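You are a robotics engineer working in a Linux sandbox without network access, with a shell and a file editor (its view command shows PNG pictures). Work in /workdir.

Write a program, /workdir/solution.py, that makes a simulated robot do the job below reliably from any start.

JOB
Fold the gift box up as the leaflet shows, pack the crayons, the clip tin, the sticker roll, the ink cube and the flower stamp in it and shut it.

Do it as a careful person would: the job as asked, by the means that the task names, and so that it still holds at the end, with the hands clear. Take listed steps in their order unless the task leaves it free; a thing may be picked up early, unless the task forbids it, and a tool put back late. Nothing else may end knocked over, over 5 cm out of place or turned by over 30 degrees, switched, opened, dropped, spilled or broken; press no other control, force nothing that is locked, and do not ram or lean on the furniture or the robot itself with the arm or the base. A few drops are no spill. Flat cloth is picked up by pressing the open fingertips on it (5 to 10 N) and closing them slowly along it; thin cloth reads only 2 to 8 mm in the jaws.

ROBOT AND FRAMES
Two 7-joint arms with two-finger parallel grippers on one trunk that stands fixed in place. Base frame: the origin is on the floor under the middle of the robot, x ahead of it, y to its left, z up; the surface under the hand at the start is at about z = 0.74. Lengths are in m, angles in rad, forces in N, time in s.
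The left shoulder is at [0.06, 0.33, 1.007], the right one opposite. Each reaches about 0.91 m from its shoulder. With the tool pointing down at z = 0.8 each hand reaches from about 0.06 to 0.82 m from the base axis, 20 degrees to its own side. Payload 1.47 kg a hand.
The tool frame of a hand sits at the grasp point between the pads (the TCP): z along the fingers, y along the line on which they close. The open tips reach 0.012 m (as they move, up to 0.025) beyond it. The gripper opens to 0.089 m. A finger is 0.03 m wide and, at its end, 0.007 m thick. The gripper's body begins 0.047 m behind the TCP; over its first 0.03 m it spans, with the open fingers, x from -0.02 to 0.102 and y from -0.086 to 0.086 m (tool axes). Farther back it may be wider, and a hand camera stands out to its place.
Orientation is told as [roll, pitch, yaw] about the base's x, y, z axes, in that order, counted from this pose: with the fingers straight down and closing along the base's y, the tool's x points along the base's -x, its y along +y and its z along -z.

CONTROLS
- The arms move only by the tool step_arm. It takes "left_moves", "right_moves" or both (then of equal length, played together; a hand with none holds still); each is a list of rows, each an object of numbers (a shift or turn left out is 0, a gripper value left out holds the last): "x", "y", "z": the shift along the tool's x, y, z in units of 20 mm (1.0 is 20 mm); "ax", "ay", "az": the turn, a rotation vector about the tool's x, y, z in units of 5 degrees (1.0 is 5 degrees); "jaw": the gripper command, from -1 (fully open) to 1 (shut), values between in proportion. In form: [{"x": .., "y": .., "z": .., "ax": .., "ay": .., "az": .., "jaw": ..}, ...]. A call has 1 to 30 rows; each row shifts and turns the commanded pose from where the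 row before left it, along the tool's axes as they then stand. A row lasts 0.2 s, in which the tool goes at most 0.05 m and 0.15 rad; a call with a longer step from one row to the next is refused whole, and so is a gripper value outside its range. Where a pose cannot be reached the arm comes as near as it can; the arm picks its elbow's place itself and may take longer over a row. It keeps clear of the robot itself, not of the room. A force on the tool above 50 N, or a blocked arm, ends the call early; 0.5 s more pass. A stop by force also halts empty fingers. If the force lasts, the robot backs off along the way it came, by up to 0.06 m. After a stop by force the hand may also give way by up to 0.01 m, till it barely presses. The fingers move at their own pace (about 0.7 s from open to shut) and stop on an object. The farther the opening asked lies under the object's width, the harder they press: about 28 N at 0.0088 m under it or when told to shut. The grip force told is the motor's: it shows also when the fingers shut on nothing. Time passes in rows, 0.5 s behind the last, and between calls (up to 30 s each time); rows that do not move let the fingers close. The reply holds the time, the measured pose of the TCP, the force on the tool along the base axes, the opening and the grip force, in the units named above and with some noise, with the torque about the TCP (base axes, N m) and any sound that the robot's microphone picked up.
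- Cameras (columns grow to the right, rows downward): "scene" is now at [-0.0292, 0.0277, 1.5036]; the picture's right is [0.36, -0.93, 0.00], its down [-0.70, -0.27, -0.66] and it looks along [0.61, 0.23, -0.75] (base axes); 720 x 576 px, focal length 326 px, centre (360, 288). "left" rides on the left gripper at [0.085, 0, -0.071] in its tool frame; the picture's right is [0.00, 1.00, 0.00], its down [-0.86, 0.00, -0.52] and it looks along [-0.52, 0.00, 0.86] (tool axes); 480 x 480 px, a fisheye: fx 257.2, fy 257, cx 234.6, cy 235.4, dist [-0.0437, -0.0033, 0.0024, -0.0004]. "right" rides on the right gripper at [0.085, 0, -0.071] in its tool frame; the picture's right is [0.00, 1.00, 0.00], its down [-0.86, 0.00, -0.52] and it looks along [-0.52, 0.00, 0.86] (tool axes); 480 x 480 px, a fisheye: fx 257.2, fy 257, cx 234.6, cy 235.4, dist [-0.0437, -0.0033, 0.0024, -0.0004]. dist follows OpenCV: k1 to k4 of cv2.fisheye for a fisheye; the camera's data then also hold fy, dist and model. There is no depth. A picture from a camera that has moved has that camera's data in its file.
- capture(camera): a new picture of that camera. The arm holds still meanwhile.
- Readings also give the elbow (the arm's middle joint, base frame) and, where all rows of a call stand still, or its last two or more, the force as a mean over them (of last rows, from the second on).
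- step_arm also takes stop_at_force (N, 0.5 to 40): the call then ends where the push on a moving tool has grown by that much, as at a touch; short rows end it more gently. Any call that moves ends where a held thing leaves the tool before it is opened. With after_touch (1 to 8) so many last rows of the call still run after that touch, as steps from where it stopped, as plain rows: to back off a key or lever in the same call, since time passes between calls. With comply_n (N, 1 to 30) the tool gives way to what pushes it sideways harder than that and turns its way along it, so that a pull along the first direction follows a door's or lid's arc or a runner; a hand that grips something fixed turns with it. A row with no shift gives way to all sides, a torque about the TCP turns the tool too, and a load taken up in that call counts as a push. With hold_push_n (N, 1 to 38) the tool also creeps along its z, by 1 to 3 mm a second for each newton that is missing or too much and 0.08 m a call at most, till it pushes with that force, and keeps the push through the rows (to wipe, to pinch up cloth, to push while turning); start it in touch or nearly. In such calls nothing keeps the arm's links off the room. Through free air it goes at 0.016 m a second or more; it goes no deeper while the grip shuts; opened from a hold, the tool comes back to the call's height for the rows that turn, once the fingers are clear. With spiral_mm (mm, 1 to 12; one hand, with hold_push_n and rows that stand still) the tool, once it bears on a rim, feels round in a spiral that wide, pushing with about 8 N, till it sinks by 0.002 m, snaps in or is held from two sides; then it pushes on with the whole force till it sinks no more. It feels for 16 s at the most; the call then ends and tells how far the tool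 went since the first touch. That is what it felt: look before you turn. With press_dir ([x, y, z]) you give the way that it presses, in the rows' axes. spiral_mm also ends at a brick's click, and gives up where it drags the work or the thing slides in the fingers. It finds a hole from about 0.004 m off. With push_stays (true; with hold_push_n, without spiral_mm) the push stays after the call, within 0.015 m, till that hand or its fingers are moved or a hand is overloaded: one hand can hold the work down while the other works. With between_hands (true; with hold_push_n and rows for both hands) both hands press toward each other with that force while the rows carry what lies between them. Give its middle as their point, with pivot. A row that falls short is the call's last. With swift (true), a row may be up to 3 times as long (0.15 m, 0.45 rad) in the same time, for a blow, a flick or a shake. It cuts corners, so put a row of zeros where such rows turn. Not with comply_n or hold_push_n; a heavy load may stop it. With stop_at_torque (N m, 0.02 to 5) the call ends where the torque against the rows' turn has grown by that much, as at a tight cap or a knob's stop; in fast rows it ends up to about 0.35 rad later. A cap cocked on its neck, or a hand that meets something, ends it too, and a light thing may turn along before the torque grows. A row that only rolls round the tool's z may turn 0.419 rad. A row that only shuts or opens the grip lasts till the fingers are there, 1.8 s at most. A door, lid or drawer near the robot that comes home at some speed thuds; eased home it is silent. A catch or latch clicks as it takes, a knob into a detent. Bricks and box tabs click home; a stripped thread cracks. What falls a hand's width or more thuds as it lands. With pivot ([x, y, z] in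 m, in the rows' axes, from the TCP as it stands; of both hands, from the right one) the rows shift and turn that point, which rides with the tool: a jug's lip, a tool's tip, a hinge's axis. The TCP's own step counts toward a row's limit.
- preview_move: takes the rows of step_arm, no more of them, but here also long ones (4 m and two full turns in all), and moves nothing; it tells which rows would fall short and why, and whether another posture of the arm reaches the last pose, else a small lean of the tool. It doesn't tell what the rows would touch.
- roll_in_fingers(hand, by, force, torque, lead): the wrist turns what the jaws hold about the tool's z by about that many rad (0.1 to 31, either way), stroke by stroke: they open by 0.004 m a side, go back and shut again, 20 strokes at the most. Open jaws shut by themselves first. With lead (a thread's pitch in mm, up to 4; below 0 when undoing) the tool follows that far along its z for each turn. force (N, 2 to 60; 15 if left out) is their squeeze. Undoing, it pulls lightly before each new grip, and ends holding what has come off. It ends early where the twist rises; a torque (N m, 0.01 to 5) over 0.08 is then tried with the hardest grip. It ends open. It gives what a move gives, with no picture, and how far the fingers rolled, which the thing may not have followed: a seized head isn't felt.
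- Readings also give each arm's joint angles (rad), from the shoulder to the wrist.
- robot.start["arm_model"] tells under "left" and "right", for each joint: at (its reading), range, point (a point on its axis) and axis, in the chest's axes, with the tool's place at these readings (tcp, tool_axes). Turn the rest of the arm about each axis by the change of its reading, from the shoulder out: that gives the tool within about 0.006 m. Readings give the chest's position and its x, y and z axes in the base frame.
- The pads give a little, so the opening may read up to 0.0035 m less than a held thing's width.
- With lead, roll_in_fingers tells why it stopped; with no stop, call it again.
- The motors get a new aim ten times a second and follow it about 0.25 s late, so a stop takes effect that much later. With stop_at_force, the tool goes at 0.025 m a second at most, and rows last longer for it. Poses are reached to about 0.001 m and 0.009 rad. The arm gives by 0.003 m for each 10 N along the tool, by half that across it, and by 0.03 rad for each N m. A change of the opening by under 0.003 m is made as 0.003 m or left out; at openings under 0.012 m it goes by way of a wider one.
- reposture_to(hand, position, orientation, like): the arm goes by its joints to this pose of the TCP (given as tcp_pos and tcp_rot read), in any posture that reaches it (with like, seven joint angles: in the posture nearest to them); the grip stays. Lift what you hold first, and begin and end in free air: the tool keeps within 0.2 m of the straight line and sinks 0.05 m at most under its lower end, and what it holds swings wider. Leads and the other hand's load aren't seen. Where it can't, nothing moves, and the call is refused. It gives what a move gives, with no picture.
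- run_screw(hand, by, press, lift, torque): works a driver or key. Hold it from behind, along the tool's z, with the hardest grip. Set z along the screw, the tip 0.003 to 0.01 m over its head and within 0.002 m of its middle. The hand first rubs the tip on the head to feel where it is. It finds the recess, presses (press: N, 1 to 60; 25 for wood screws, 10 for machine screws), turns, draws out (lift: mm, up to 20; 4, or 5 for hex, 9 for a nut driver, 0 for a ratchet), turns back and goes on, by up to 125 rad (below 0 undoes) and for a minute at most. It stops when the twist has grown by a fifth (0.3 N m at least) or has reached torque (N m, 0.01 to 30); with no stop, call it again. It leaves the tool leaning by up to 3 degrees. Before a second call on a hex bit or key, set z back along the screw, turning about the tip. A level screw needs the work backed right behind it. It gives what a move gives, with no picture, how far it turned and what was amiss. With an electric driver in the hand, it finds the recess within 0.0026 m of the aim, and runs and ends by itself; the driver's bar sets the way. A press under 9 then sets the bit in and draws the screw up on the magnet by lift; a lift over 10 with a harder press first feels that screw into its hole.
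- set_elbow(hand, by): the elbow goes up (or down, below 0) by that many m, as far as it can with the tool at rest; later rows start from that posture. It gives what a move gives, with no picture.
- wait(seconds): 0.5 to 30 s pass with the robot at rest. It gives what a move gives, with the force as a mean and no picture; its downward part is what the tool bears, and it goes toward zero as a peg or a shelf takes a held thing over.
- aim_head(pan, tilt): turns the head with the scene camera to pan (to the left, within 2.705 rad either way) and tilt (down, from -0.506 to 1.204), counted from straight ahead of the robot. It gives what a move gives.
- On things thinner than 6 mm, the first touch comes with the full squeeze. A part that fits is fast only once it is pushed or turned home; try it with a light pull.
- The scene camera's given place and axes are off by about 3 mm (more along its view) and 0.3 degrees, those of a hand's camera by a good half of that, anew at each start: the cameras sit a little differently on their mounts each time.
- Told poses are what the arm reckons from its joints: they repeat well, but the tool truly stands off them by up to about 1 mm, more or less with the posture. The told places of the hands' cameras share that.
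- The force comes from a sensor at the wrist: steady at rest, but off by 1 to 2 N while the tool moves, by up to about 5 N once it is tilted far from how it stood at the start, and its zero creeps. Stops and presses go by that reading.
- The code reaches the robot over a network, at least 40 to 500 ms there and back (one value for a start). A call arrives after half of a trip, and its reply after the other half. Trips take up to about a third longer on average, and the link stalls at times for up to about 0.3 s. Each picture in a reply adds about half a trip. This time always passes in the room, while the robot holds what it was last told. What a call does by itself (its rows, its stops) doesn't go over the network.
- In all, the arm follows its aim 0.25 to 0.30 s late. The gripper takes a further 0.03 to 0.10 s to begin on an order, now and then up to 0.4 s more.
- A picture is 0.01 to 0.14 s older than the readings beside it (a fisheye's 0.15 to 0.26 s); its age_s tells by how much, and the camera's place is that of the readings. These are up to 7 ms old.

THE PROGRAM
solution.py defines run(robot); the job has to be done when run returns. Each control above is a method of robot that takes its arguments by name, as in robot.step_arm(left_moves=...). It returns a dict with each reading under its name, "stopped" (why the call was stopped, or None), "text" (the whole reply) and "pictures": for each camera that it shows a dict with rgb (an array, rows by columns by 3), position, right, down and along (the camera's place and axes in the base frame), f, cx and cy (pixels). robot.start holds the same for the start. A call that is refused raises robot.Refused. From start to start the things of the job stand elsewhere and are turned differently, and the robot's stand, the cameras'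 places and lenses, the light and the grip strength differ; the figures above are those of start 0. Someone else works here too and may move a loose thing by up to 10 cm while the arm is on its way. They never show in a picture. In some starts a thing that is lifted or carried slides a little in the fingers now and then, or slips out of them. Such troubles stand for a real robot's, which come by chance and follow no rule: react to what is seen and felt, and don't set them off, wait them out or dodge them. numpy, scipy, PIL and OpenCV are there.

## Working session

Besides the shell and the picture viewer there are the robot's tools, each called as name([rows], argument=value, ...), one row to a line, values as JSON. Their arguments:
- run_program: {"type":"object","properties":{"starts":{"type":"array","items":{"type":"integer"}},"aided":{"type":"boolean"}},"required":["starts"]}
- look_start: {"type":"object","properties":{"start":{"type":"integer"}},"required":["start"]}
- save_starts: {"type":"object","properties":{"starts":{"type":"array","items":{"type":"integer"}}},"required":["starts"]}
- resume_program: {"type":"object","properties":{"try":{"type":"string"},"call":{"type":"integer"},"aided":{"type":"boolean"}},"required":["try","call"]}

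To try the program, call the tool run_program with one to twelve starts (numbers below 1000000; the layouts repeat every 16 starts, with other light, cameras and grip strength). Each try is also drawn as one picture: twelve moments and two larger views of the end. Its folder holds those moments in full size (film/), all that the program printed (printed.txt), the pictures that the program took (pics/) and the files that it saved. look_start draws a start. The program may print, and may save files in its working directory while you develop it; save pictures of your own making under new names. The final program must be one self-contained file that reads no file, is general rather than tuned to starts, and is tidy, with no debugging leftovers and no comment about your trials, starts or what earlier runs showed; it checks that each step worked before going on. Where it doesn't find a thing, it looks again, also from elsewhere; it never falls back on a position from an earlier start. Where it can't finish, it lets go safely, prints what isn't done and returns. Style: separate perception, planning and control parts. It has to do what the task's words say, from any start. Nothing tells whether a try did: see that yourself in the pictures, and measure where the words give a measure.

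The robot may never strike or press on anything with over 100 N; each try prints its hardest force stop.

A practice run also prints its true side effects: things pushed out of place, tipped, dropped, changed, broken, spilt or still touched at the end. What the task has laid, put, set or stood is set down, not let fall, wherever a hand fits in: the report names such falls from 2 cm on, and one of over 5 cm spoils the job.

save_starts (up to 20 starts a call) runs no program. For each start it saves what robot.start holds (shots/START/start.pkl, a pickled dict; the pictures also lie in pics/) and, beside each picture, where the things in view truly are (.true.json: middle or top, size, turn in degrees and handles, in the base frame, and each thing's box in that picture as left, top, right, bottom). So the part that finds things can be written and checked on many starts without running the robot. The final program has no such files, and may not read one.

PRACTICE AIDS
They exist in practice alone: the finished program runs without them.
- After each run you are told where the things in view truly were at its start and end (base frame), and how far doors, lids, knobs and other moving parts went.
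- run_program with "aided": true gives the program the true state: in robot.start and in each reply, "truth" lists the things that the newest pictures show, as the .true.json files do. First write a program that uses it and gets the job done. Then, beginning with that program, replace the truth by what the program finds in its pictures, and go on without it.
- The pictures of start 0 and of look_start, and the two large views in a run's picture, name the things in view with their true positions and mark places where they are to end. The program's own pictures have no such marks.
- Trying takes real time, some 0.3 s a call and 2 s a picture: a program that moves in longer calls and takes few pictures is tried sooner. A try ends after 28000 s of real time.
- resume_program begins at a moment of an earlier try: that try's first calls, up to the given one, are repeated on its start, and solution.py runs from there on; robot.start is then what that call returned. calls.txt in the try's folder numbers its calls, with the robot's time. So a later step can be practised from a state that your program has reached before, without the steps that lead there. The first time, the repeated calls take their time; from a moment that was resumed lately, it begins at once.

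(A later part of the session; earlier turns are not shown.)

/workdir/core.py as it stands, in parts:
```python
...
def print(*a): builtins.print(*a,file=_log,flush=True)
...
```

```bash
cd /workdir; ls; cat core.py; cat steps.py; cat e8.py; cat mk.sh pr.sh last.sh
```

```text
core.py
e1.py
e2.py
e3.py
e4.py
e5.py
e6.py
e7.py
e8.py
kin.py
last.sh
lib0.py
mk.sh
pics
pr.sh
runs
shots
solution.py
start0
steps.py
tmp
tools_sheet.py
import numpy as np, cv2, pickle, json, time
from scipy.spatial.transform import Rotation as Rot
np.set_printoptions(precision=1,suppress=True,linewidth=200)
import builtins
_log=open('log.txt','w')
def print(*a): builtins.print(*a,file=_log,flush=True)
SHORT={'left side':'SL','right side':'SR','front wall':'F','wall top':'T','inner wall':'I','back wall':'B','lid':'Lid','left front ear':'eLF','right front ear':'eRF','left back ear':'eLB','right back ear':'eRB','left lid wing':'wL','right lid wing':'wR'}
R0=np.diag([-1.,1.,-1.])
def rpy2R(r): return Rot.from_euler('xyz',r).as_matrix()@R0
def R2rpy(R): return Rot.from_matrix(R@R0.T).as_euler('xyz')
def Rx(d): return Rot.from_euler('x',d,degrees=True).as_matrix()
def Ry(d): return Rot.from_euler('y',d,degrees=True).as_matrix()
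def Rz(d): return Rot.from_euler('z',d,degrees=True).as_matrix()
def jaw_for(w): return float(np.clip(1-2*w/89.,-1,1))
def tip_len(w):
    """mm from TCP to finger tips at opening w mm"""
    q=np.linspace(0,0.85,50); y=35+35.465*np.cos(q)-42.039*np.sin(q); z=35.465*np.sin(q)+42.039*np.cos(q)
    return 12+float(np.interp(w,(2*(y-26))[::-1],z[::-1]))-42.039
class Rig:
    """poses in box frame, mm; a pose is (tip point, R, opening mm)"""
    def __init__(s,robot):
        s.robot=robot; s.r=robot.start; s.T={}; s.cmd={}; s.w={}
        s.O=np.array([0,0,0.74]); s.B=np.eye(3); s.note(s.r); s.n=0; s.times=[]
        for h in ('left','right'): s.sync(h); s.w[h]=s.r[h+'_opening']*1000
    def note(s,r):
        if 'left_tcp_pos' in r: s.r=r
        tr=r.get('truth')
        if tr:
            if isinstance(tr,dict): tr=tr.get('things',tr)
            s.last_truth={t['name']:t for t in tr}
            s.T.update(s.last_truth)
        return r
    def call(s,name,**k):
        s.n+=1; t=time.time(); t0=s.r['time_s']
        r=s.note(getattr(s.robot,name)(**k)); s.times.append((name,time.time()-t,r.get('time_s',t0)-t0))
        return r
    def sync(s,h): s.cmd[h]=(np.array(s.r[h+'_tcp_pos']),rpy2R(s.r[h+'_tcp_rot']))
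    def frame(s,c=None,yaw=None):
        if c is None: b=s.T['gift box']; c=b['centre']; yaw=b['yaw']+90
        s.O=np.array([c[0],c[1],0.74]); s.B=Rz(yaw)
    def world(s,p,R,w):
        Rw=s.B@R; return s.O+s.B@np.array(p,float)/1000-Rw[:,2]*tip_len(w)/1000,Rw
    def tip(s,h,cmd=False):
        p,R=s.cmd[h] if cmd else (np.array(s.r[h+'_tcp_pos']),rpy2R(s.r[h+'_tcp_rot']))
        return s.B.T@(p+R[:,2]*tip_len(s.w[h])/1000-s.O)*1000
    def R(s,h): return s.B.T@s.cmd[h][1]
    def F(s,h): return s.B.T@np.array(s.r[h+'_ft_force'])
    def rows(s,paths,step,turn):
        N=max(len(v) for v in paths.values()); out={h:[] for h in paths}; cur={h:(s.cmd[h][0],s.cmd[h][1],s.w[h]) for h in paths}
        for i in range(N):
            tg={}; n=1
            for h,v in paths.items():
                wp=v[min(i,len(v)-1)]; p0,Ra,w0=cur[h]
                R=wp[1] if len(wp)>1 and wp[1] is not None else s.B.T@Ra; w=wp[2] if len(wp)>2 else w0
                p,R=s.world(wp[0],R,w); rv=Rot.from_matrix(Ra.T@R).as_rotvec()
                tg[h]=(p,R,w,rv); n=max(n,int(np.ceil(max(np.linalg.norm(p-p0)/(step/1000),np.linalg.norm(rv)/turn)-1e-6)))
            for h in paths:
                p0,Ra,w0=cur[h]; p,R,w,rv=tg[h]
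                a=p0+Ra[:,2]*tip_len(w0)/1000; b=p+R[:,2]*tip_len(w)/1000; pc,Rc=p0,Ra
                for k in range(1,n+1):
                    f=k/n; Rn=Ra@Rot.from_rotvec(rv*f).as_matrix(); wk=w0+(w-w0)*f
                    pn=a+(b-a)*f-Rn[:,2]*tip_len(wk)/1000
                    d=Rc.T@(pn-pc)/0.02; an=np.degrees(rv/n)/5
                    row=dict(zip(('x','y','z','ax','ay','az'),map(float,np.r_[d,an])))
                    if w!=w0: row['jaw']=jaw_for(wk)
                    out[h].append((row,pn,Rn,wk)); pc,Rc=pn,Rn
                cur[h]=(p,R,w)
        return out
    def go(s,left=None,right=None,step=40,turn=0.13,still=0,ease=False,**k):
        paths={h:(v if isinstance(v,list) else [v]) for h,v in (('left',left),('right',right)) if v is not None}
        if ease:
            N=max(len(v) for v in paths.values())
            for h,v in paths.items():
                v=v+[v[-1]]*(N-len(v)); a=np.array(v[-2][0],float) if N>1 else s.tip(h,1); b=np.array(v[-1][0],float); d=np.linalg.norm(b-a)
                paths[h]=v[:-1]+[(b+(a-b)*min(f,k/max(d,1e-6)),)+tuple(v[-1][1:]) for k,f in ((25,.6),(11,.35),(4,.15),(1.5,.05))]+[v[-1]]
        out=s.rows(paths,step,turn)
        for h in out: out[h]+=[({'x':0.},)+out[h][-1][1:]]*still
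        N=len(next(iter(out.values())))
        for i in range(0,N,30):
            r=s.call('step_arm',**{h+'_moves':[o[0] for o in v[i:i+30]] for h,v in out.items()},**k)
            for h,v in out.items():
                o=v[i:i+30][-1]; s.cmd[h]=(o[1],o[2]); s.w[h]=o[3]
                err=np.linalg.norm(np.array(r[h+'_tcp_pos'])-o[1])
                if 'reach' in r['text'] or 'short' in r['text']: print('   !!',s.n,h,'off by',round(err*1000,1),[l for l in r['text'].split('\n') if 'reach' in l or 'short' in l])
                if r['stopped'] or 'hold_push_n' in k or 'short' in r['text']: s.sync(h)
            if r['stopped']: print('   stopped',s.n,r['stopped']); break
        for l in r['text'].split('\n'):
            if 'sound' in l or 'heard' in l or 'click' in l: print('   SOUND',l)
        return r
    def show(s,tag='',hands=('left','right')):
        f=lambda v:','.join('%.1f'%x for x in v)
        print('#%d'%s.n,tag,*['|%s %s F %s o%.0f'%(h[0],f(s.tip(h)),f(s.F(h)),s.r[h+'_opening']*1000) for h in hands],s.angs())
    def angs(s):
        T=s.last_truth; b=s.T['gift box']; c=s.B.T@(np.array(b['centre'])-s.O)*1000
        A=sorted((SHORT.get(n[9:],n[9:]),t['now']) for n,t in T.items() if 'now' in t and abs(t['now'])>1.5)
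        return '| '+' '.join('%s=%.0f'%a for a in A)+' box %.0f,%.0f,%.0f y%.0f t%.0f'%(*c,b['yaw']+90,b['tilt'])
    def angles(s,tag=''): print('#%d'%s.n,tag,s.angs())
    def cap(s,c='scene',tag=''):
        r=s.call('capture',camera=c)
        if 'truth' in r: s.angles(tag)
        return r['pictures'][c]
def ori(yaw=0,roll=0,pitch=0):
    """yaw about the tool first, then lean: roll>0 points the fingers to +v, pitch>0 to -u"""
    return Ry(pitch)@Rx(roll)@Rz(yaw)@R0
def unit(a): return np.array([np.cos(np.radians(a)),np.sin(np.radians(a)),0.])
Z=np.array([0,0,1.])
PIV={'left side':(0,91.6),'right side':(0,-91.6),'front wall':(-71.6,0),'back wall':(71.6,0)}
def refit(g):
    T=g.last_truth; b=T['gift box']; A=[(0,0)]; Bq=[b['centre'][:2]]; ang=[np.radians(b['yaw']+90)]
    for n,p in PIV.items():
        t=T.get('gift box '+n)
        if t: A.append(p); Bq.append(t['pivot'][:2])
    A=np.array(A)/1000; Bq=np.array(Bq); a=A-A.mean(0); q=Bq-Bq.mean(0)
    y=ang[0]
    if len(A)>2:
        y2=np.arctan2((a[:,0]*q[:,1]-a[:,1]*q[:,0]).sum(),(a*q).sum()); y=np.clip(y2,y-0.0087,y+0.0087)
    c=Bq.mean(0)-Rz(np.degrees(y))[:2,:2]@A.mean(0)
    g.frame(c,np.degrees(y))
def ang(g,n): return g.T['gift box '+n]['now']
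def hold(g,h,p,R,force=20,w=0,zc=2.8):
    low=abs((R@[15.6,0,0])[2])+abs((R@[0,4.6+w/2,0])[2])
    g.go(**{h:((p[0],p[1],zc+low+0.3),R,w)},ease=True)
    g.go(**{h:(g.tip(h,1),)},still=5,hold_push_n=force,push_stays=True); refit(g)
def padpose(p,R,W,toward):
    """pose that puts the tip edge of the pad that faces `toward` at p"""
    y=R[:,1]*(1 if R[:,1]@toward<0 else -1)
    return (np.array(p,float)-y*W/2,R,W)
def lift_path(H,out,L,R,W,press,ths,z0=-0.5):
    P=[]
    for th in ths:
        t=np.radians(th); P.append(padpose(H+out*((L-press)*np.cos(t)+1.4*np.sin(t))+Z*(z0+(L-press+3)*np.sin(t)),R,W,-out))
    return P
class Arm:
    def __init__(s,m,chest):
        s.q0=np.array(m['at']); s.lim=np.array(m['range']); s.P=np.array(m['point'])+chest; s.A=np.array(m['axis']); s.A/=np.linalg.norm(s.A,axis=1)[:,None]
        s.tcp=np.array(m['tcp'])+chest; s.R=np.array(m['tool_axes']).T
    def fk(s,q):
        R=np.eye(3); t=np.zeros(3); P=[];A=[]
        for i in range(7):
            p=R@s.P[i]+t; a=R@s.A[i]; P.append(p);A.append(a)
            Q=Rot.from_rotvec(a*(q[i]-s.q0[i])).as_matrix(); R=Q@R; t=Q@(t-p)+p
        return R@s.tcp+t,R@s.R,np.array(P),np.array(A)
def give(g,h):
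    """compliance at the finger tips, mm per N, box frame"""
    if not hasattr(g,'arms'):
        st=g.robot.start if 'arm_model' in g.robot.start else pickle.load(open('/workdir/shots/13/start.pkl','rb'))
        g.arms={k:Arm(st['arm_model'][k],np.array(st['chest position'])) for k in ('left','right')}
    p,R,P,A=g.arms[h].fk(np.array(g.r[h+'_joint angles'])); p=p+R[:,2]*0.0245
    J=np.cross(A,p-P).T
    C=J@np.diag([.5,.9,1.9,1.,2.2,1.4,1.])@J.T+R@np.diag([.18,.18,.25])@R.T
    return g.B.T@C@g.B
def lowest(R,w=0): return abs((R@[15.6,0,0])[2])+abs((R@[0,4.6+w/2,0])[2])
def press(g,h,p,R,force=20,w=0,zc=2.8):
    p=np.array([p[0],p[1],zc+lowest(R,w)])
    g.go(**{h:(p+Z*1.0,R,w)},ease=True); C=give(g,h)
    g.go(**{h:[(p,),(p-C@(Z*force),)]},step=3,still=1); refit(g)
def unpress(g,h,up=60):
    p=g.tip(h); g.go(**{h:[(p,),(p+Z*up,)]})
def turn_to(g,yaw0,yaw1,p0,p1,roll=0,pitch=0,w=0):
    n=int(abs(yaw1-yaw0)//60)+1
    return [(np.array(p0)+(np.array(p1)-np.array(p0))*k/n,ori(yaw0+(yaw1-yaw0)*k/n,roll*k/n,pitch*k/n),w) for k in range(1,n+1)]
def slide(g,c,yaw,h='left',N=8):
    """slide the blank to centre c (m) and frame yaw"""
    y0=np.degrees(np.arctan2(g.B[1,0],g.B[0,0])); d=g.B.T@(np.r_[c,0.74]-g.O)*1000; dy=yaw-y0
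    g.go(**{h:[((0,0,80),ori(),85),((0,0,3.0),)]},ease=True); p=g.tip(h,1)
    n=int(max(np.linalg.norm(d)/8,abs(dy)/2))+1
    g.go(**{h:(p,)},still=4,hold_push_n=N,push_stays=True); g.show('pressed',[h]); p=g.tip(h,1)
    g.go(**{h:[(p+d*k/n,ori(dy*k/n)) for k in range(1,n+1)]},hold_push_n=N); g.show('slid',[h])
    g.go(**{h:(g.tip(h)+Z*40,)})
    refit(g); print('slid to',np.round(g.O*1000),g.T['gift box']['yaw']+90,'wanted',c,yaw)
def polar(H,out,th,r,n=0):
    t=np.radians(th); return H+(out*np.cos(t)+Z*np.sin(t))*r+(Z*np.cos(t)-out*np.sin(t))*n
V=np.array([0,1.,0]); U=np.array([1.,0,0])
def crease_right(g):
    H=-V*91.6+Z*1.4; R=ori(90); off=V*15
    g.go(left=((0,155,70),R,0),right=((0,-116,70),ori(0,25),0))
    press(g,'right',(0,-116),ori(0,25),20)
    g.go(left=(V*138+off+Z*0.2,),ease=True,still=1); C=give(g,'left')
    at=lambda th,P:(polar(H,V,th,226.1,-1.2)+off-C@polar(0,V,th,P),)
    g.go(left=[at(0,0),at(0,8)],step=3,still=1); g.show('pushed')
    g.go(left=[at(th,8) for th in (2,4.5,7.5,11,15)],step=20); g.show('lift')
    g.go(left=[at(th,7) for th in np.arange(20,71,5)],step=25); g.show('top')
    g.go(left=[at(th,6) for th in np.arange(63,24,-6)]+[at(22,0),at(22,-10)],step=30); g.show('let go')
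def pinch_left(g,goal):
    H=-V*91.6+Z*1.4; R=ori(0,-40); pp=lambda th,r,W:padpose(polar(H,V,th,r,-1.4),R,W,-V)
    g.go(left=[(polar(H,V,20,275),ori(70,-5),20),pp(12,255,89),pp(12,225,89),pp(12,202,89)],turn=0.145); g.show('under')
    g.go(left=[pp(th,202,89) for th in np.arange(19,51,6)]+[pp(50,202,45),pp(50,202,15)],step=25); g.show('scooped')
    g.go(left=((polar(H,V,50,202)),R,0),still=2); g.show('pinched')
    p=g.tip('right'); g.go(right=[(p,),(p+[0,0,12],),(p+[0,-25,70],)],step=15); g.show('free')
    y0=np.degrees(np.arctan2(g.B[1,0],g.B[0,0])); d=g.B.T@(np.r_[goal[:2],0.74]-g.O)*1000; dy=goal[2]-y0; P=[]
    for f in np.linspace(0,1,13)[1:]:
        c=polar(H,V,50*(1-f)+0.3,183.2); a=50+45*f; Q=Rz(dy*f)
        P.append((Q@polar(c,V,a,18.8)+d*f,Q@ori(0,a-90),0))
    g.go(left=P); refit(g); g.show('folded')
    g.go(left=[(g.tip('left',1)+V*5,ori(0,-10),0),(g.tip('left',1)+V*8+Z*5,ori(0,-20),45),((0,125,75),ori(0,-20),45)],step=15); refit(g); g.show('released')
def fold_side(g,sg,a0,top=160):
    h,o=('left','right')[::sg]; out=V*sg; H=out*91.6+Z*1.4; R=ori(0,-30*sg); Ro=ori(0,15*sg)
    g.go(**{h:(out*160+Z*80,R,0),o:(-out*40+Z*80,Ro,0)})
    press(g,o,-out*40,Ro,20)
    def at(th,r=33):
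        if th<60:
            e=polar(H,out,th,42.9,-1.4); return e+out*4-Z*min(e[2]-3,11)
        return polar(H,out,th,r,-1.4)+out*4-Z*2.3
    g.go(**{h:[(out*150+Z*45,),(at(a0-10)+out*8,)]},ease=True); C=give(g,h)
    g.go(**{h:[(at(th)-C@(out*(3 if th<60 else 0))+C@polar(0,out,th,0,2 if th<135 else 2+(th-135)*0.5),) for th in list(np.arange(a0,top,7))+[top]]},still=1); g.show('over')
    g.go(**{h:[(at(th),) for th in np.arange(top-15,80,-15)]+[(out*115+Z*33,),(out*125+Z*70,)]}); g.show('rest')
    return o
def ears(g,sg,top=145):
    h='left' if sg>0 else 'right'; out=V*sg; R=ori(0,-8*sg)
    for e in (-1,1):
        H=out*91.6+U*68.3*e
        def at(ph,z=22):
            t=np.radians(ph); d=U*e*np.cos(t)-out*np.sin(t); n=out*np.cos(t)+U*e*np.sin(t)
            hw=11 if n@out>0 else 16
            return (H+d*32+n*(1.4+15.3*abs(n[0])+hw*abs(n[1]))+Z*z,R,0)
        g.go(**{h:[at(-50,65),at(-50)]+[at(ph) for ph in list(np.arange(-35,top,15))+[top]]},still=1); g.show('ear over',[h])
        g.go(**{h:[at(ph) for ph in (120,95,75)]+[at(70,65)]}); g.show('ear rest',[h])
def run(robot):
    g=Rig(robot); g.frame(); goal=(0.43,0.215,-3)
    g.go(left=((0,60,200),ori(),85),right=((0,-200,200),ori(),0)); g.cap('scene')
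    slide(g,goal[:2],goal[2])
    crease_right(g); pinch_left(g,goal); g.cap('scene')
    o=fold_side(g,-1,round(ang(g,'right side'))); unpress(g,o,80)
    fold_side(g,1,round(ang(g,'left side')))
    ears(g,1); unpress(g,'right',80)
    g.go(left=((0,45,80),ori(0,-15)),right=((0,-130,80),)); press(g,'left',(0,45),ori(0,-15),15)
    ears(g,-1); unpress(g,'left',80); g.cap('right'); g.cap('scene')
#!/bin/bash
cat core.py steps.py $1 > solution.py
#!/bin/bash
n=$(ls runs | tail -1 | cut -c1-3); for d in runs/${n}_start${1:-*}; do echo "== $d"; cut -c1-${W:-250} $d/log.txt; grep -A12 Traceback $d/printed.txt; done
#!/bin/bash
ls -d /workdir/runs/* | tail -${1:-1}
```

```bash
cd /workdir; ls runs | tail -20; cat runs/017_start13/calls.txt | tail -60; ls runs/017_start13 runs/017_start13/film start0/pics
```

```text
004_start13
005_start13
006_start13
007_start13
008_start13
009_start13
010_start13
011_start13
012_start3
013_start13
014_start13
015_start13
015_start4
016_start12
016_start13
016_start3
016_start4
016_start6
017_start13
017_start6
1 2.0 s step_arm
2 2.6 s capture
3 5.9 s step_arm
4 8.5 s step_arm
5 10.2 s step_arm
6 11.9 s step_arm
7 15.7 s step_arm
8 17.8 s step_arm
9 20.5 s step_arm
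10 23.0 s step_arm
11 25.1 s step_arm
12 27.2 s step_arm
13 30.5 s step_arm
14 33.3 s step_arm
15 37.5 s step_arm
16 40.2 s step_arm
17 41.9 s step_arm
18 44.3 s step_arm
19 47.8 s step_arm
20 50.6 s step_arm
21 51.3 s capture
22 53.4 s step_arm
23 55.6 s step_arm
24 57.9 s step_arm
25 60.2 s step_arm
26 65.7 s step_arm
27 68.2 s step_arm
28 69.9 s step_arm
29 72.0 s step_arm
30 74.3 s step_arm
31 76.9 s step_arm
32 79.2 s step_arm
33 84.0 s step_arm
34 86.4 s step_arm
35 91.4 s step_arm
36 93.4 s step_arm
37 98.7 s step_arm
38 100.8 s step_arm
39 102.6 s step_arm
40 104.5 s step_arm
41 106.8 s step_arm
42 108.9 s step_arm
43 113.5 s step_arm
44 115.6 s step_arm
45 120.9 s step_arm
46 123.0 s step_arm
47 124.8 s step_arm
48 125.5 s capture
49 126.3 s capture
runs/017_start13:
calls.txt
film
film.png
log.txt
pics
printed.txt
solution.py

runs/017_start13/film:
00_0s.png
01_9s.png
02_23s.png
03_38s.png
04_51s.png
05_58s.png
06_66s.png
07_79s.png
08_93s.png
09_105s.png
10_121s.png
11_127s.png

start0/pics:
000_left.json
000_left.png
000_right.json
000_right.png
000_scene.json
000_scene.png
```

View /workdir/runs/017_start13/film.png

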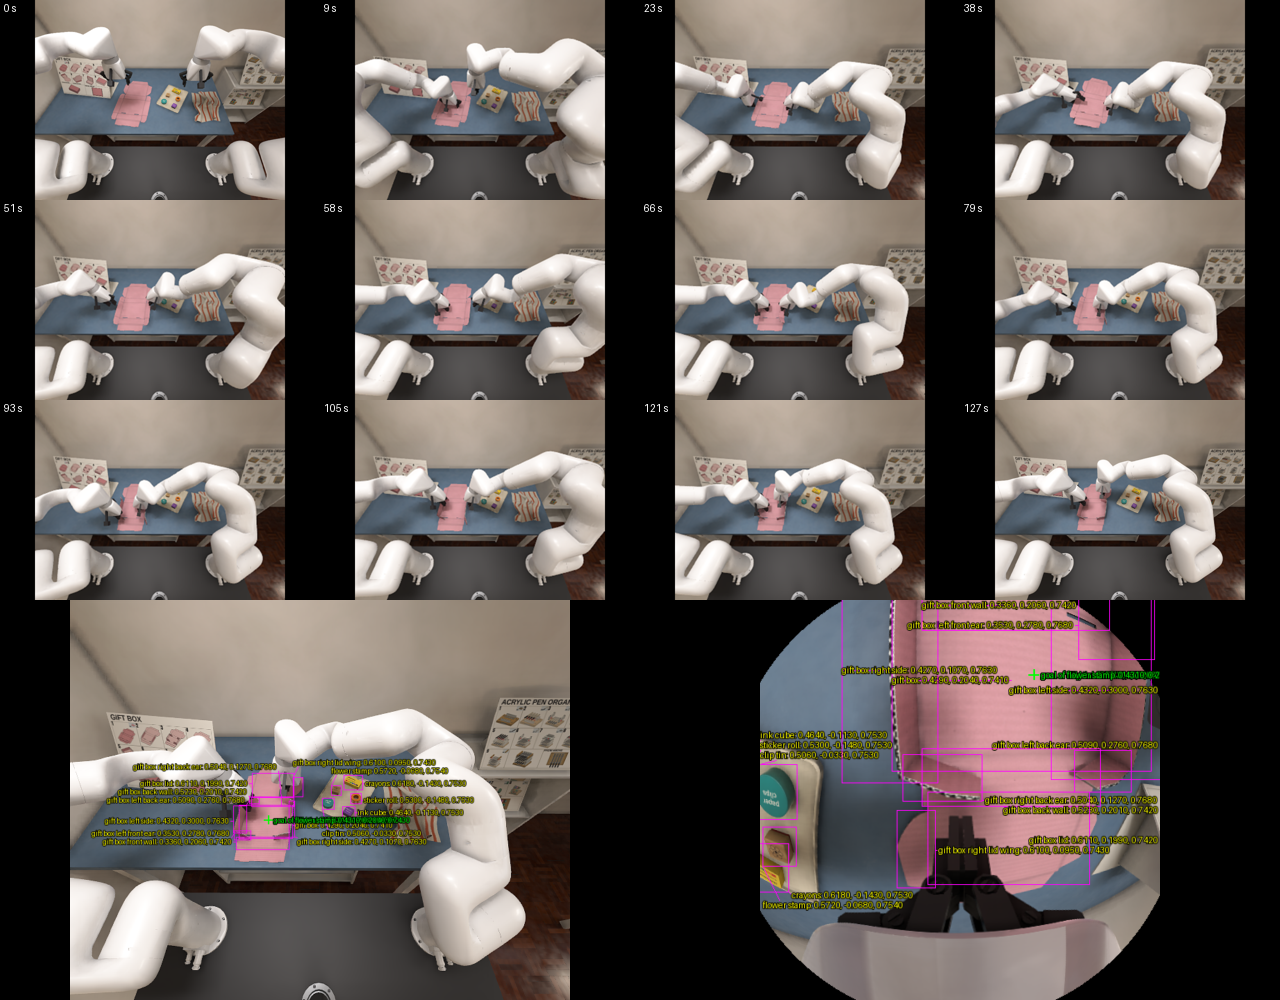

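```bash
cd /workdir; cat runs/017_start13/log.txt; ls runs/017_start13/pics pics tmp; ls runs/00[12]*/pics
```

```text
#2  |  box 0,0,1 y-7 t0
#4 pressed |l 1.6,-0.8,3.5 F -0.8,-0.3,7.8 o84 |  box 0,0,1 y-7 t0
   stopped 5 stopped in row 3 (left hand): the held thing left the tool; the commanded pose is now the measured one
#5 slid |l -5.3,-2.1,4.2 F 0.0,0.7,3.0 o83 |  box -9,-2,1 y-6 t0
slid to [455. 217. 740.] -6.0 wanted (0.43, 0.215) -3
#11 pushed |l -0.0,149.8,0.1 F -0.5,7.4,1.9 o0 |r -0.3,-117.1,3.2 F 1.0,0.6,17.3 o0 |  box -0,-0,1 y-6 t0
#12 lift |l -0.3,141.9,57.1 F 0.8,8.6,0.5 o0 |r -0.6,-117.9,3.4 F 0.1,-1.2,18.4 o0 | B=4 SL=3 SR=14 box 0,-3,24 y-6 t14
#13 top |l -1.9,2.9,211.3 F 0.1,2.9,2.1 o0 |r -0.3,-118.9,6.6 F -2.2,-4.7,24.9 o0 | B=16 SL=32 SR=50 box -1,-52,93 y-5 t63
#14 let go |l 0.4,140.6,86.0 F 0.2,0.0,0.0 o0 |r -0.3,-117.8,3.5 F -0.0,-1.0,18.4 o0 | B=3 SL=14 SR=11 box -1,-2,19 y-5 t11
#15 under |l -0.3,73.1,69.8 F 0.0,0.6,-0.8 o89 |r -0.3,-117.8,3.4 F 0.2,-0.4,18.0 o0 | B=4 SL=15 SR=13 box -1,-3,22 y-5 t13
#16 scooped |l -0.4,34.7,160.0 F 0.0,0.7,-1.1 o16 |r -0.4,-118.1,4.4 F -0.7,-2.6,20.6 o0 | B=14 SL=15 SR=43 box -0,-30,72 y-5 t48
#17 pinched |l -0.2,40.3,155.9 F -0.8,2.6,0.4 o3 |r -0.4,-118.1,4.5 F -0.7,-2.0,20.1 o0 | B=14 SR=44 box -1,-32,74 y-5 t49
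#18 free |l -0.3,39.6,155.3 F -0.2,-0.7,-0.2 o3 |r -1.3,-144.7,73.7 F 0.1,0.2,0.1 o0 | B=3 SL=7 SR=24 box -1,-39,80 y-6 t43
#19 folded |l 0.7,90.8,20.6 F -0.4,-0.5,0.5 o3 |r 16.9,-140.4,73.8 F 0.1,0.4,0.2 o0 | B=2 SL=94 SR=24 box 0,0,2 y-3 t0
#20 released |l 1.7,137.1,74.4 F -0.5,-0.1,-0.4 o45 |r 13.2,-130.0,73.8 F 0.2,0.4,0.1 o0 | SL=47 SR=24 box -0,-0,1 y-2 t0
#21  | SL=47 SR=24 box -0,-0,1 y-2 t0
#26 over |l 0.1,41.8,2.8 F 1.0,-0.1,19.0 o0 |r 0.1,-66.7,17.5 F -3.5,-11.6,23.3 o0 | SL=47 SR=149 eRB=-32 eRF=-32 box -0,1,1 y-2 t0
#27 rest |l 0.1,41.9,2.8 F 0.7,0.3,19.6 o0 |r -1.3,-126.0,69.1 F -0.4,0.5,0.1 o0 | SL=47 SR=78 eRB=-24 eRF=-24 box -0,1,1 y-2 t0
#33 over |l 0.8,67.4,16.3 F -2.4,9.0,27.8 o0 |r 0.6,-41.6,3.1 F -0.5,1.9,17.1 o0 | SL=150 SR=78 eLB=-38 eLF=-38 eRB=-24 eRF=-24 box 0,-1,1 y-2 t0
#34 rest |l 0.2,126.1,68.7 F -0.4,-0.3,-0.5 o0 |r 0.6,-41.6,3.1 F -1.1,1.4,17.7 o0 | SL=80 SR=78 eLB=-32 eLF=-32 eRB=-24 eRF=-24 box 0,-1,1 y-2 t0
#35 ear over |l -55.4,55.1,20.9 F -0.2,-0.3,0.0 o0 | SL=81 SR=78 eLF=132 eRB=-24 eRF=-24 box 0,-1,1 y-2 t0
#36 ear rest |l -97.4,69.0,64.0 F -0.1,-0.2,-0.4 o0 | SL=80 SR=78 eLF=68 eRB=-24 eRF=-24 box 0,-1,1 y-2 t0
#37 ear over |l 55.9,54.1,21.2 F 0.3,-1.0,-0.1 o0 | SL=80 SR=78 eLB=132 eLF=68 eRB=-24 eRF=-24 box 0,-1,1 y-2 t0
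#38 ear rest |l 97.6,68.3,64.3 F 0.3,-0.3,-0.3 o0 | SL=77 SR=78 eLB=69 eRB=-24 eRF=-24 box 0,-1,1 y-2 t0
#43 ear over |r -55.8,-54.5,21.3 F -0.5,0.4,0.3 o0 | SL=77 SR=81 eLB=68 eLF=68 eRF=132 box 0,-0,1 y-2 t0
#44 ear rest |r -98.7,-69.1,64.6 F 0.1,0.2,0.0 o0 | SL=77 SR=77 eLB=68 eLF=68 eRF=68 box 0,-0,1 y-2 t0
#45 ear over |r 54.3,-54.8,21.3 F 0.4,0.6,0.3 o0 | SL=77 SR=79 eLB=68 eLF=68 eRB=132 eRF=68 box 0,-0,1 y-2 t0
#46 ear rest |r 97.1,-68.9,64.2 F 0.3,0.2,-0.4 o0 | SL=77 SR=76 eLB=68 eLF=68 eRB=69 box 0,-0,1 y-2 t0
#48  | SL=77 SR=76 eLB=68 eLF=68 eRB=69 box -1,1,1 y-2 t0
#49  | SL=77 SR=76 eLB=68 eLF=68 eRB=69 box -1,1,1 y-2 t0
pics:

runs/017_start13/pics:
000_left.json
000_left.png
000_right.json
000_right.png
000_scene.json
000_scene.png
002_scene.json
002_scene.png
028_scene.json
028_scene.png
065_right.json
065_right.png
066_scene.json
066_scene.png

tmp:
a.png
fit.py
fit2.py
lay.py
rows.pkl
s.png
000_left.json
000_left.png
000_right.json
000_right.png
000_scene.json
000_scene.png
002_left.json
002_left.png
005_left.json
005_left.png
007_left.json
007_left.png
009_left.json
009_left.png
012_left.json
012_left.png
014_left.json
014_left.png
016_left.json
016_left.png
021_left.json
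021_left.png
023_left.json
023_left.png
026_left.json
026_left.png
027_scene.json
027_scene.png
```

```bash
cd /workdir; python3 tools_sheet.py tmp/s.png 4 400 runs/001*/pics/00[2579]_left.png runs/001*/pics/01[246]_left.png runs/001*/pics/021_left.png; cat tools_sheet.py; cat shots/13/pics/000_scene.true.json | python3 -c "
import json,sys
d=json.load(sys.stdin)
for t in (d['things'] if isinstance(d,dict) else d): print(json.dumps(t)[:330])"
```

```text
import sys,cv2,numpy as np
def sheet(files,out,cols=4,w=480):
    ims=[]
    for f in files:
        im=cv2.imread(f); s=w/im.shape[1]
        im=cv2.resize(im,None,fx=s,fy=s,interpolation=cv2.INTER_AREA if s<1 else cv2.INTER_CUBIC)
        cv2.putText(im,'/'.join(f.split('/')[-3:]).replace('/pics','').replace('/film',''),(4,14),0,0.45,(0,255,255),1)
        ims.append(im)
    h=max(i.shape[0] for i in ims)
    ims=[np.pad(i,((0,h-i.shape[0]),(0,0),(0,0))) for i in ims]
    while len(ims)%cols: ims.append(np.zeros_like(ims[0]))
    cv2.imwrite(out,np.vstack([np.hstack(ims[i:i+cols]) for i in range(0,len(ims),cols)]))
if __name__=='__main__':
    sheet(sys.argv[4:],sys.argv[1],int(sys.argv[2]),int(sys.argv[3]))
{"name": "gift box", "centre": [0.464, 0.218, 0.741], "size": [0.183, 0.143, 0.003], "yaw": -97.0, "tilt": 0, "foot_top_z": [0.74, 0.743], "box": [240, 283, 318, 333]}
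{"name": "crayons", "centre": [0.618, -0.143, 0.753], "size": [0.07, 0.038, 0.018], "yaw": -122.0, "tilt": 0, "foot_top_z": [0.744, 0.762], "box": [394, 252, 421, 273]}
{"name": "gift box inside", "top": [0.466, 0.218, 0.743], "size": [0.156, 0.106], "yaw": -97.0}
{"name": "clip tin", "centre": [0.506, -0.033, 0.753], "size": [0.046, 0.046, 0.018], "yaw": -108.0, "tilt": 0, "foot_top_z": [0.744, 0.762], "box": [363, 285, 380, 301]}
{"name": "sticker roll", "centre": [0.53, -0.148, 0.753], "size": [0.04, 0.038, 0.019], "yaw": -118.0, "tilt": 0, "foot_top_z": [0.744, 0.763], "box": [404, 278, 419, 293]}
{"name": "ink cube", "centre": [0.464, -0.113, 0.753], "size": [0.034, 0.034, 0.019], "yaw": -124.0, "tilt": 0, "foot_top_z": [0.744, 0.763], "box": [392, 297, 410, 314]}
{"name": "flower stamp", "centre": [0.572, -0.068, 0.754], "size": [0.032, 0.032, 0.02], "yaw": -110.0, "tilt": 0, "foot_top_z": [0.744, 0.764], "box": [376, 267, 390, 281]}
{"name": "gift box front wall", "centre": [0.372, 0.229, 0.741], "moves": "turns", "axis": [0.11, 0.99, 0.0], "pivot": [0.393, 0.226, 0.741], "now": -0.0, "shut_open": [90.0, 0.0], "box": [233, 326, 308, 349]}
{"name": "gift box left side", "centre": [0.477, 0.331, 0.741], "moves": "turns", "axis": [0.99, -0.11, 0.0], "pivot": [0.475, 0.309, 0.741], "now": 0.0, "shut_open": [90.0, 0.0], "box": [224, 283, 256, 326]}
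{"name": "gift box wall top", "centre": [0.347, 0.232, 0.741], "moves": "turns", "axis": [0.11, 0.99, 0.0], "pivot": [0.35, 0.231, 0.741], "now": -0.0, "shut_open": [90.0, 0.0], "box": [234, 341, 303, 351]}
{"name": "gift box back wall", "centre": [0.557, 0.208, 0.741], "moves": "turns", "axis": [-0.11, -0.99, 0.0], "pivot": [0.535, 0.21, 0.741], "now": -0.0, "shut_open": [90.0, 0.0], "box": [256, 272, 321, 289]}
{"name": "gift box inner wall", "centre": [0.323, 0.234, 0.741], "handles": [[0.31, 0.236, 0.741]], "moves": "turns", "axis": [0.11, 0.99, 0.0], "pivot": [0.344, 0.232, 0.741], "now": 0.0, "shut_open": [90.0, 0.0], "box": [230, 343, 302, 366]}
{"name": "gift box left front ear", "centre": [0.382, 0.341, 0.741], "handles": [[0.361, 0.335, 0.741]], "moves": "turns", "axis": [0.11, 0.99, 0.0], "pivot": [0.409, 0.339, 0.741], "now": -0.0, "shut_open": [90.0, 0.0], "box": [220, 324, 239, 344]}
{"name": "gift box right side", "centre": [0.451, 0.106, 0.741], "moves": "turns", "axis": [-0.99, 0.11, 0.0], "pivot": [0.454, 0.127, 0.741], "now": 0.0, "shut_open": [90.0, 0.0], "box": [308, 290, 333, 334]}
{"name": "gift box left back ear", "centre": [0.569, 0.32, 0.741], "handles": [[0.586, 0.309, 0.741]], "moves": "turns", "axis": [-0.11, -0.99, 0.0], "pivot": [0.545, 0.323, 0.741], "now": 0.0, "shut_open": [90.0, 0.0], "box": [242, 270, 260, 284]}
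{"name": "gift box right front ear", "centre": [0.357, 0.117, 0.741], "handles": [[0.336, 0.123, 0.741]], "moves": "turns", "axis": [0.11, 0.99, 0.0], "pivot": [0.384, 0.113, 0.741], "now": -0.0, "shut_open": [90.0, 0.0], "box": [304, 332, 323, 353]}[ WARN:0@0.008] global loadsave.cpp:275 findDecoder imread_('runs/001*/pics/00[2579]_left.png'): can't open/read file: check file path/integrity
Traceback (most recent call last):
  File "/workdir/tools_sheet.py", line 14, in <module>
    sheet(sys.argv[4:],sys.argv[1],int(sys.argv[2]),int(sys.argv[3]))
    ~~~~~^^^^^^^^^^^^^^^^^^^^^^^^^^^^^^^^^^^^^^^^^^^^^^^^^^^^^^^^^^^^
  File "/workdir/tools_sheet.py", line 5, in sheet
    im=cv2.imread(f); s=w/im.shape[1]
                          ^^^^^^^^
AttributeError: 'NoneType' object has no attribute 'shape'
```

View /workdir/tmp/s.png

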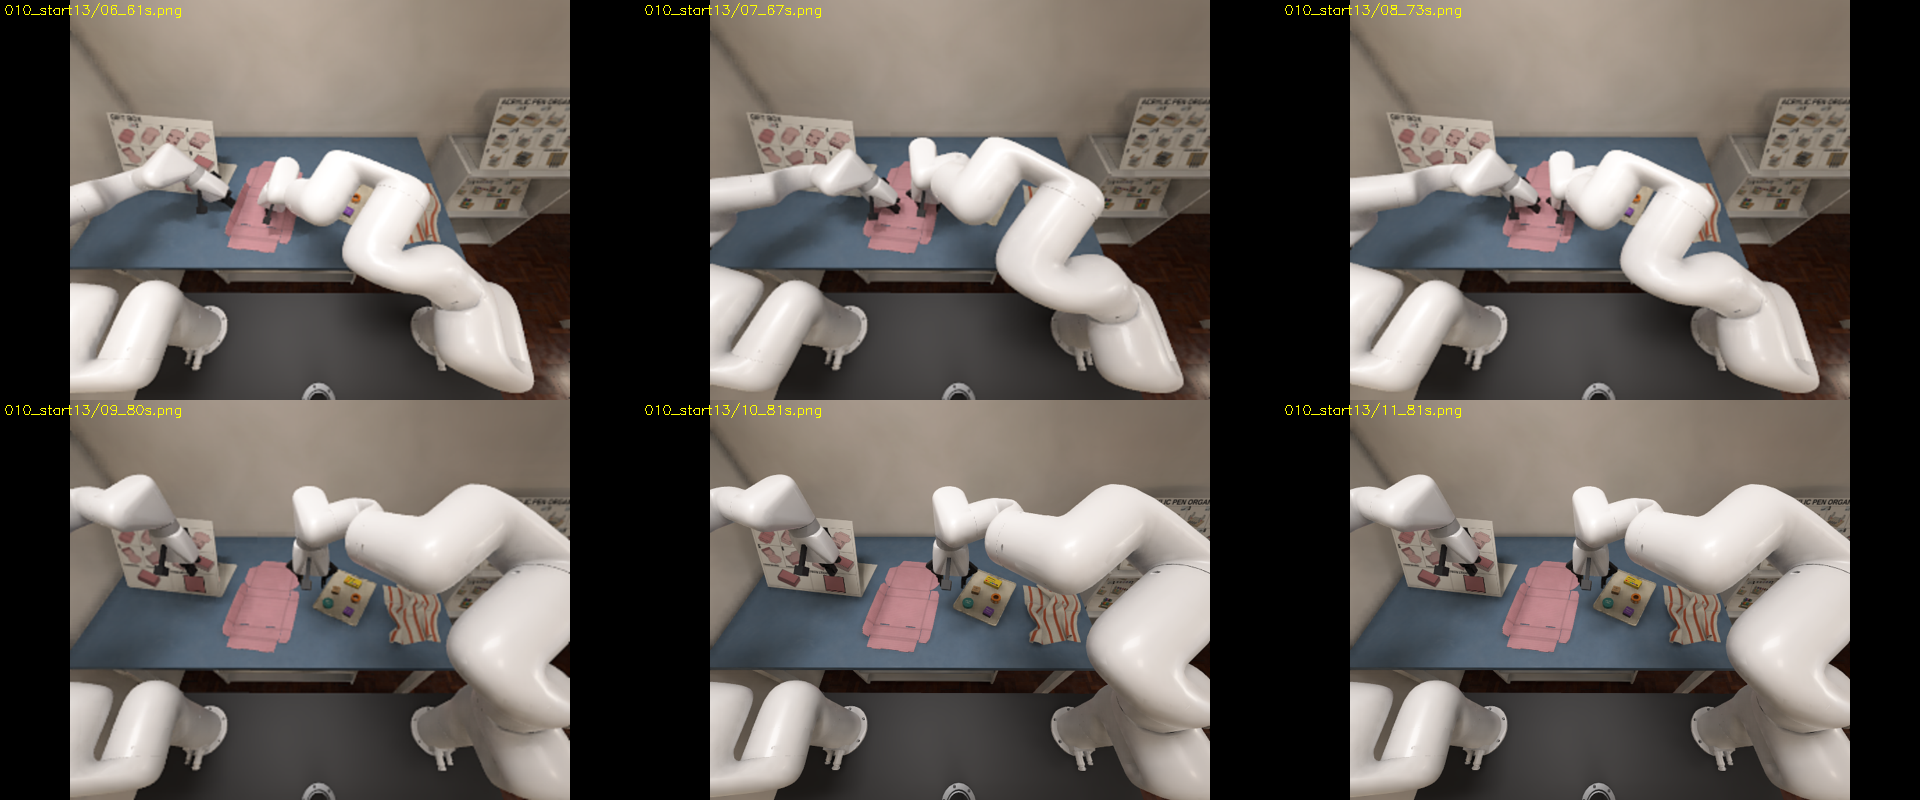

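```bash
cd /workdir; ls runs | head -5; d=$(ls -d runs/00[12]* | head -1); ls $d/pics | head -3; python3 tools_sheet.py tmp/s.png 2 640 $(ls runs/00[123]*/pics/00[25]_left.png | head -2)
```

```text
002_start13
003_start13
004_start13
005_start13
006_start13
000_left.json
000_left.png
000_right.json
```

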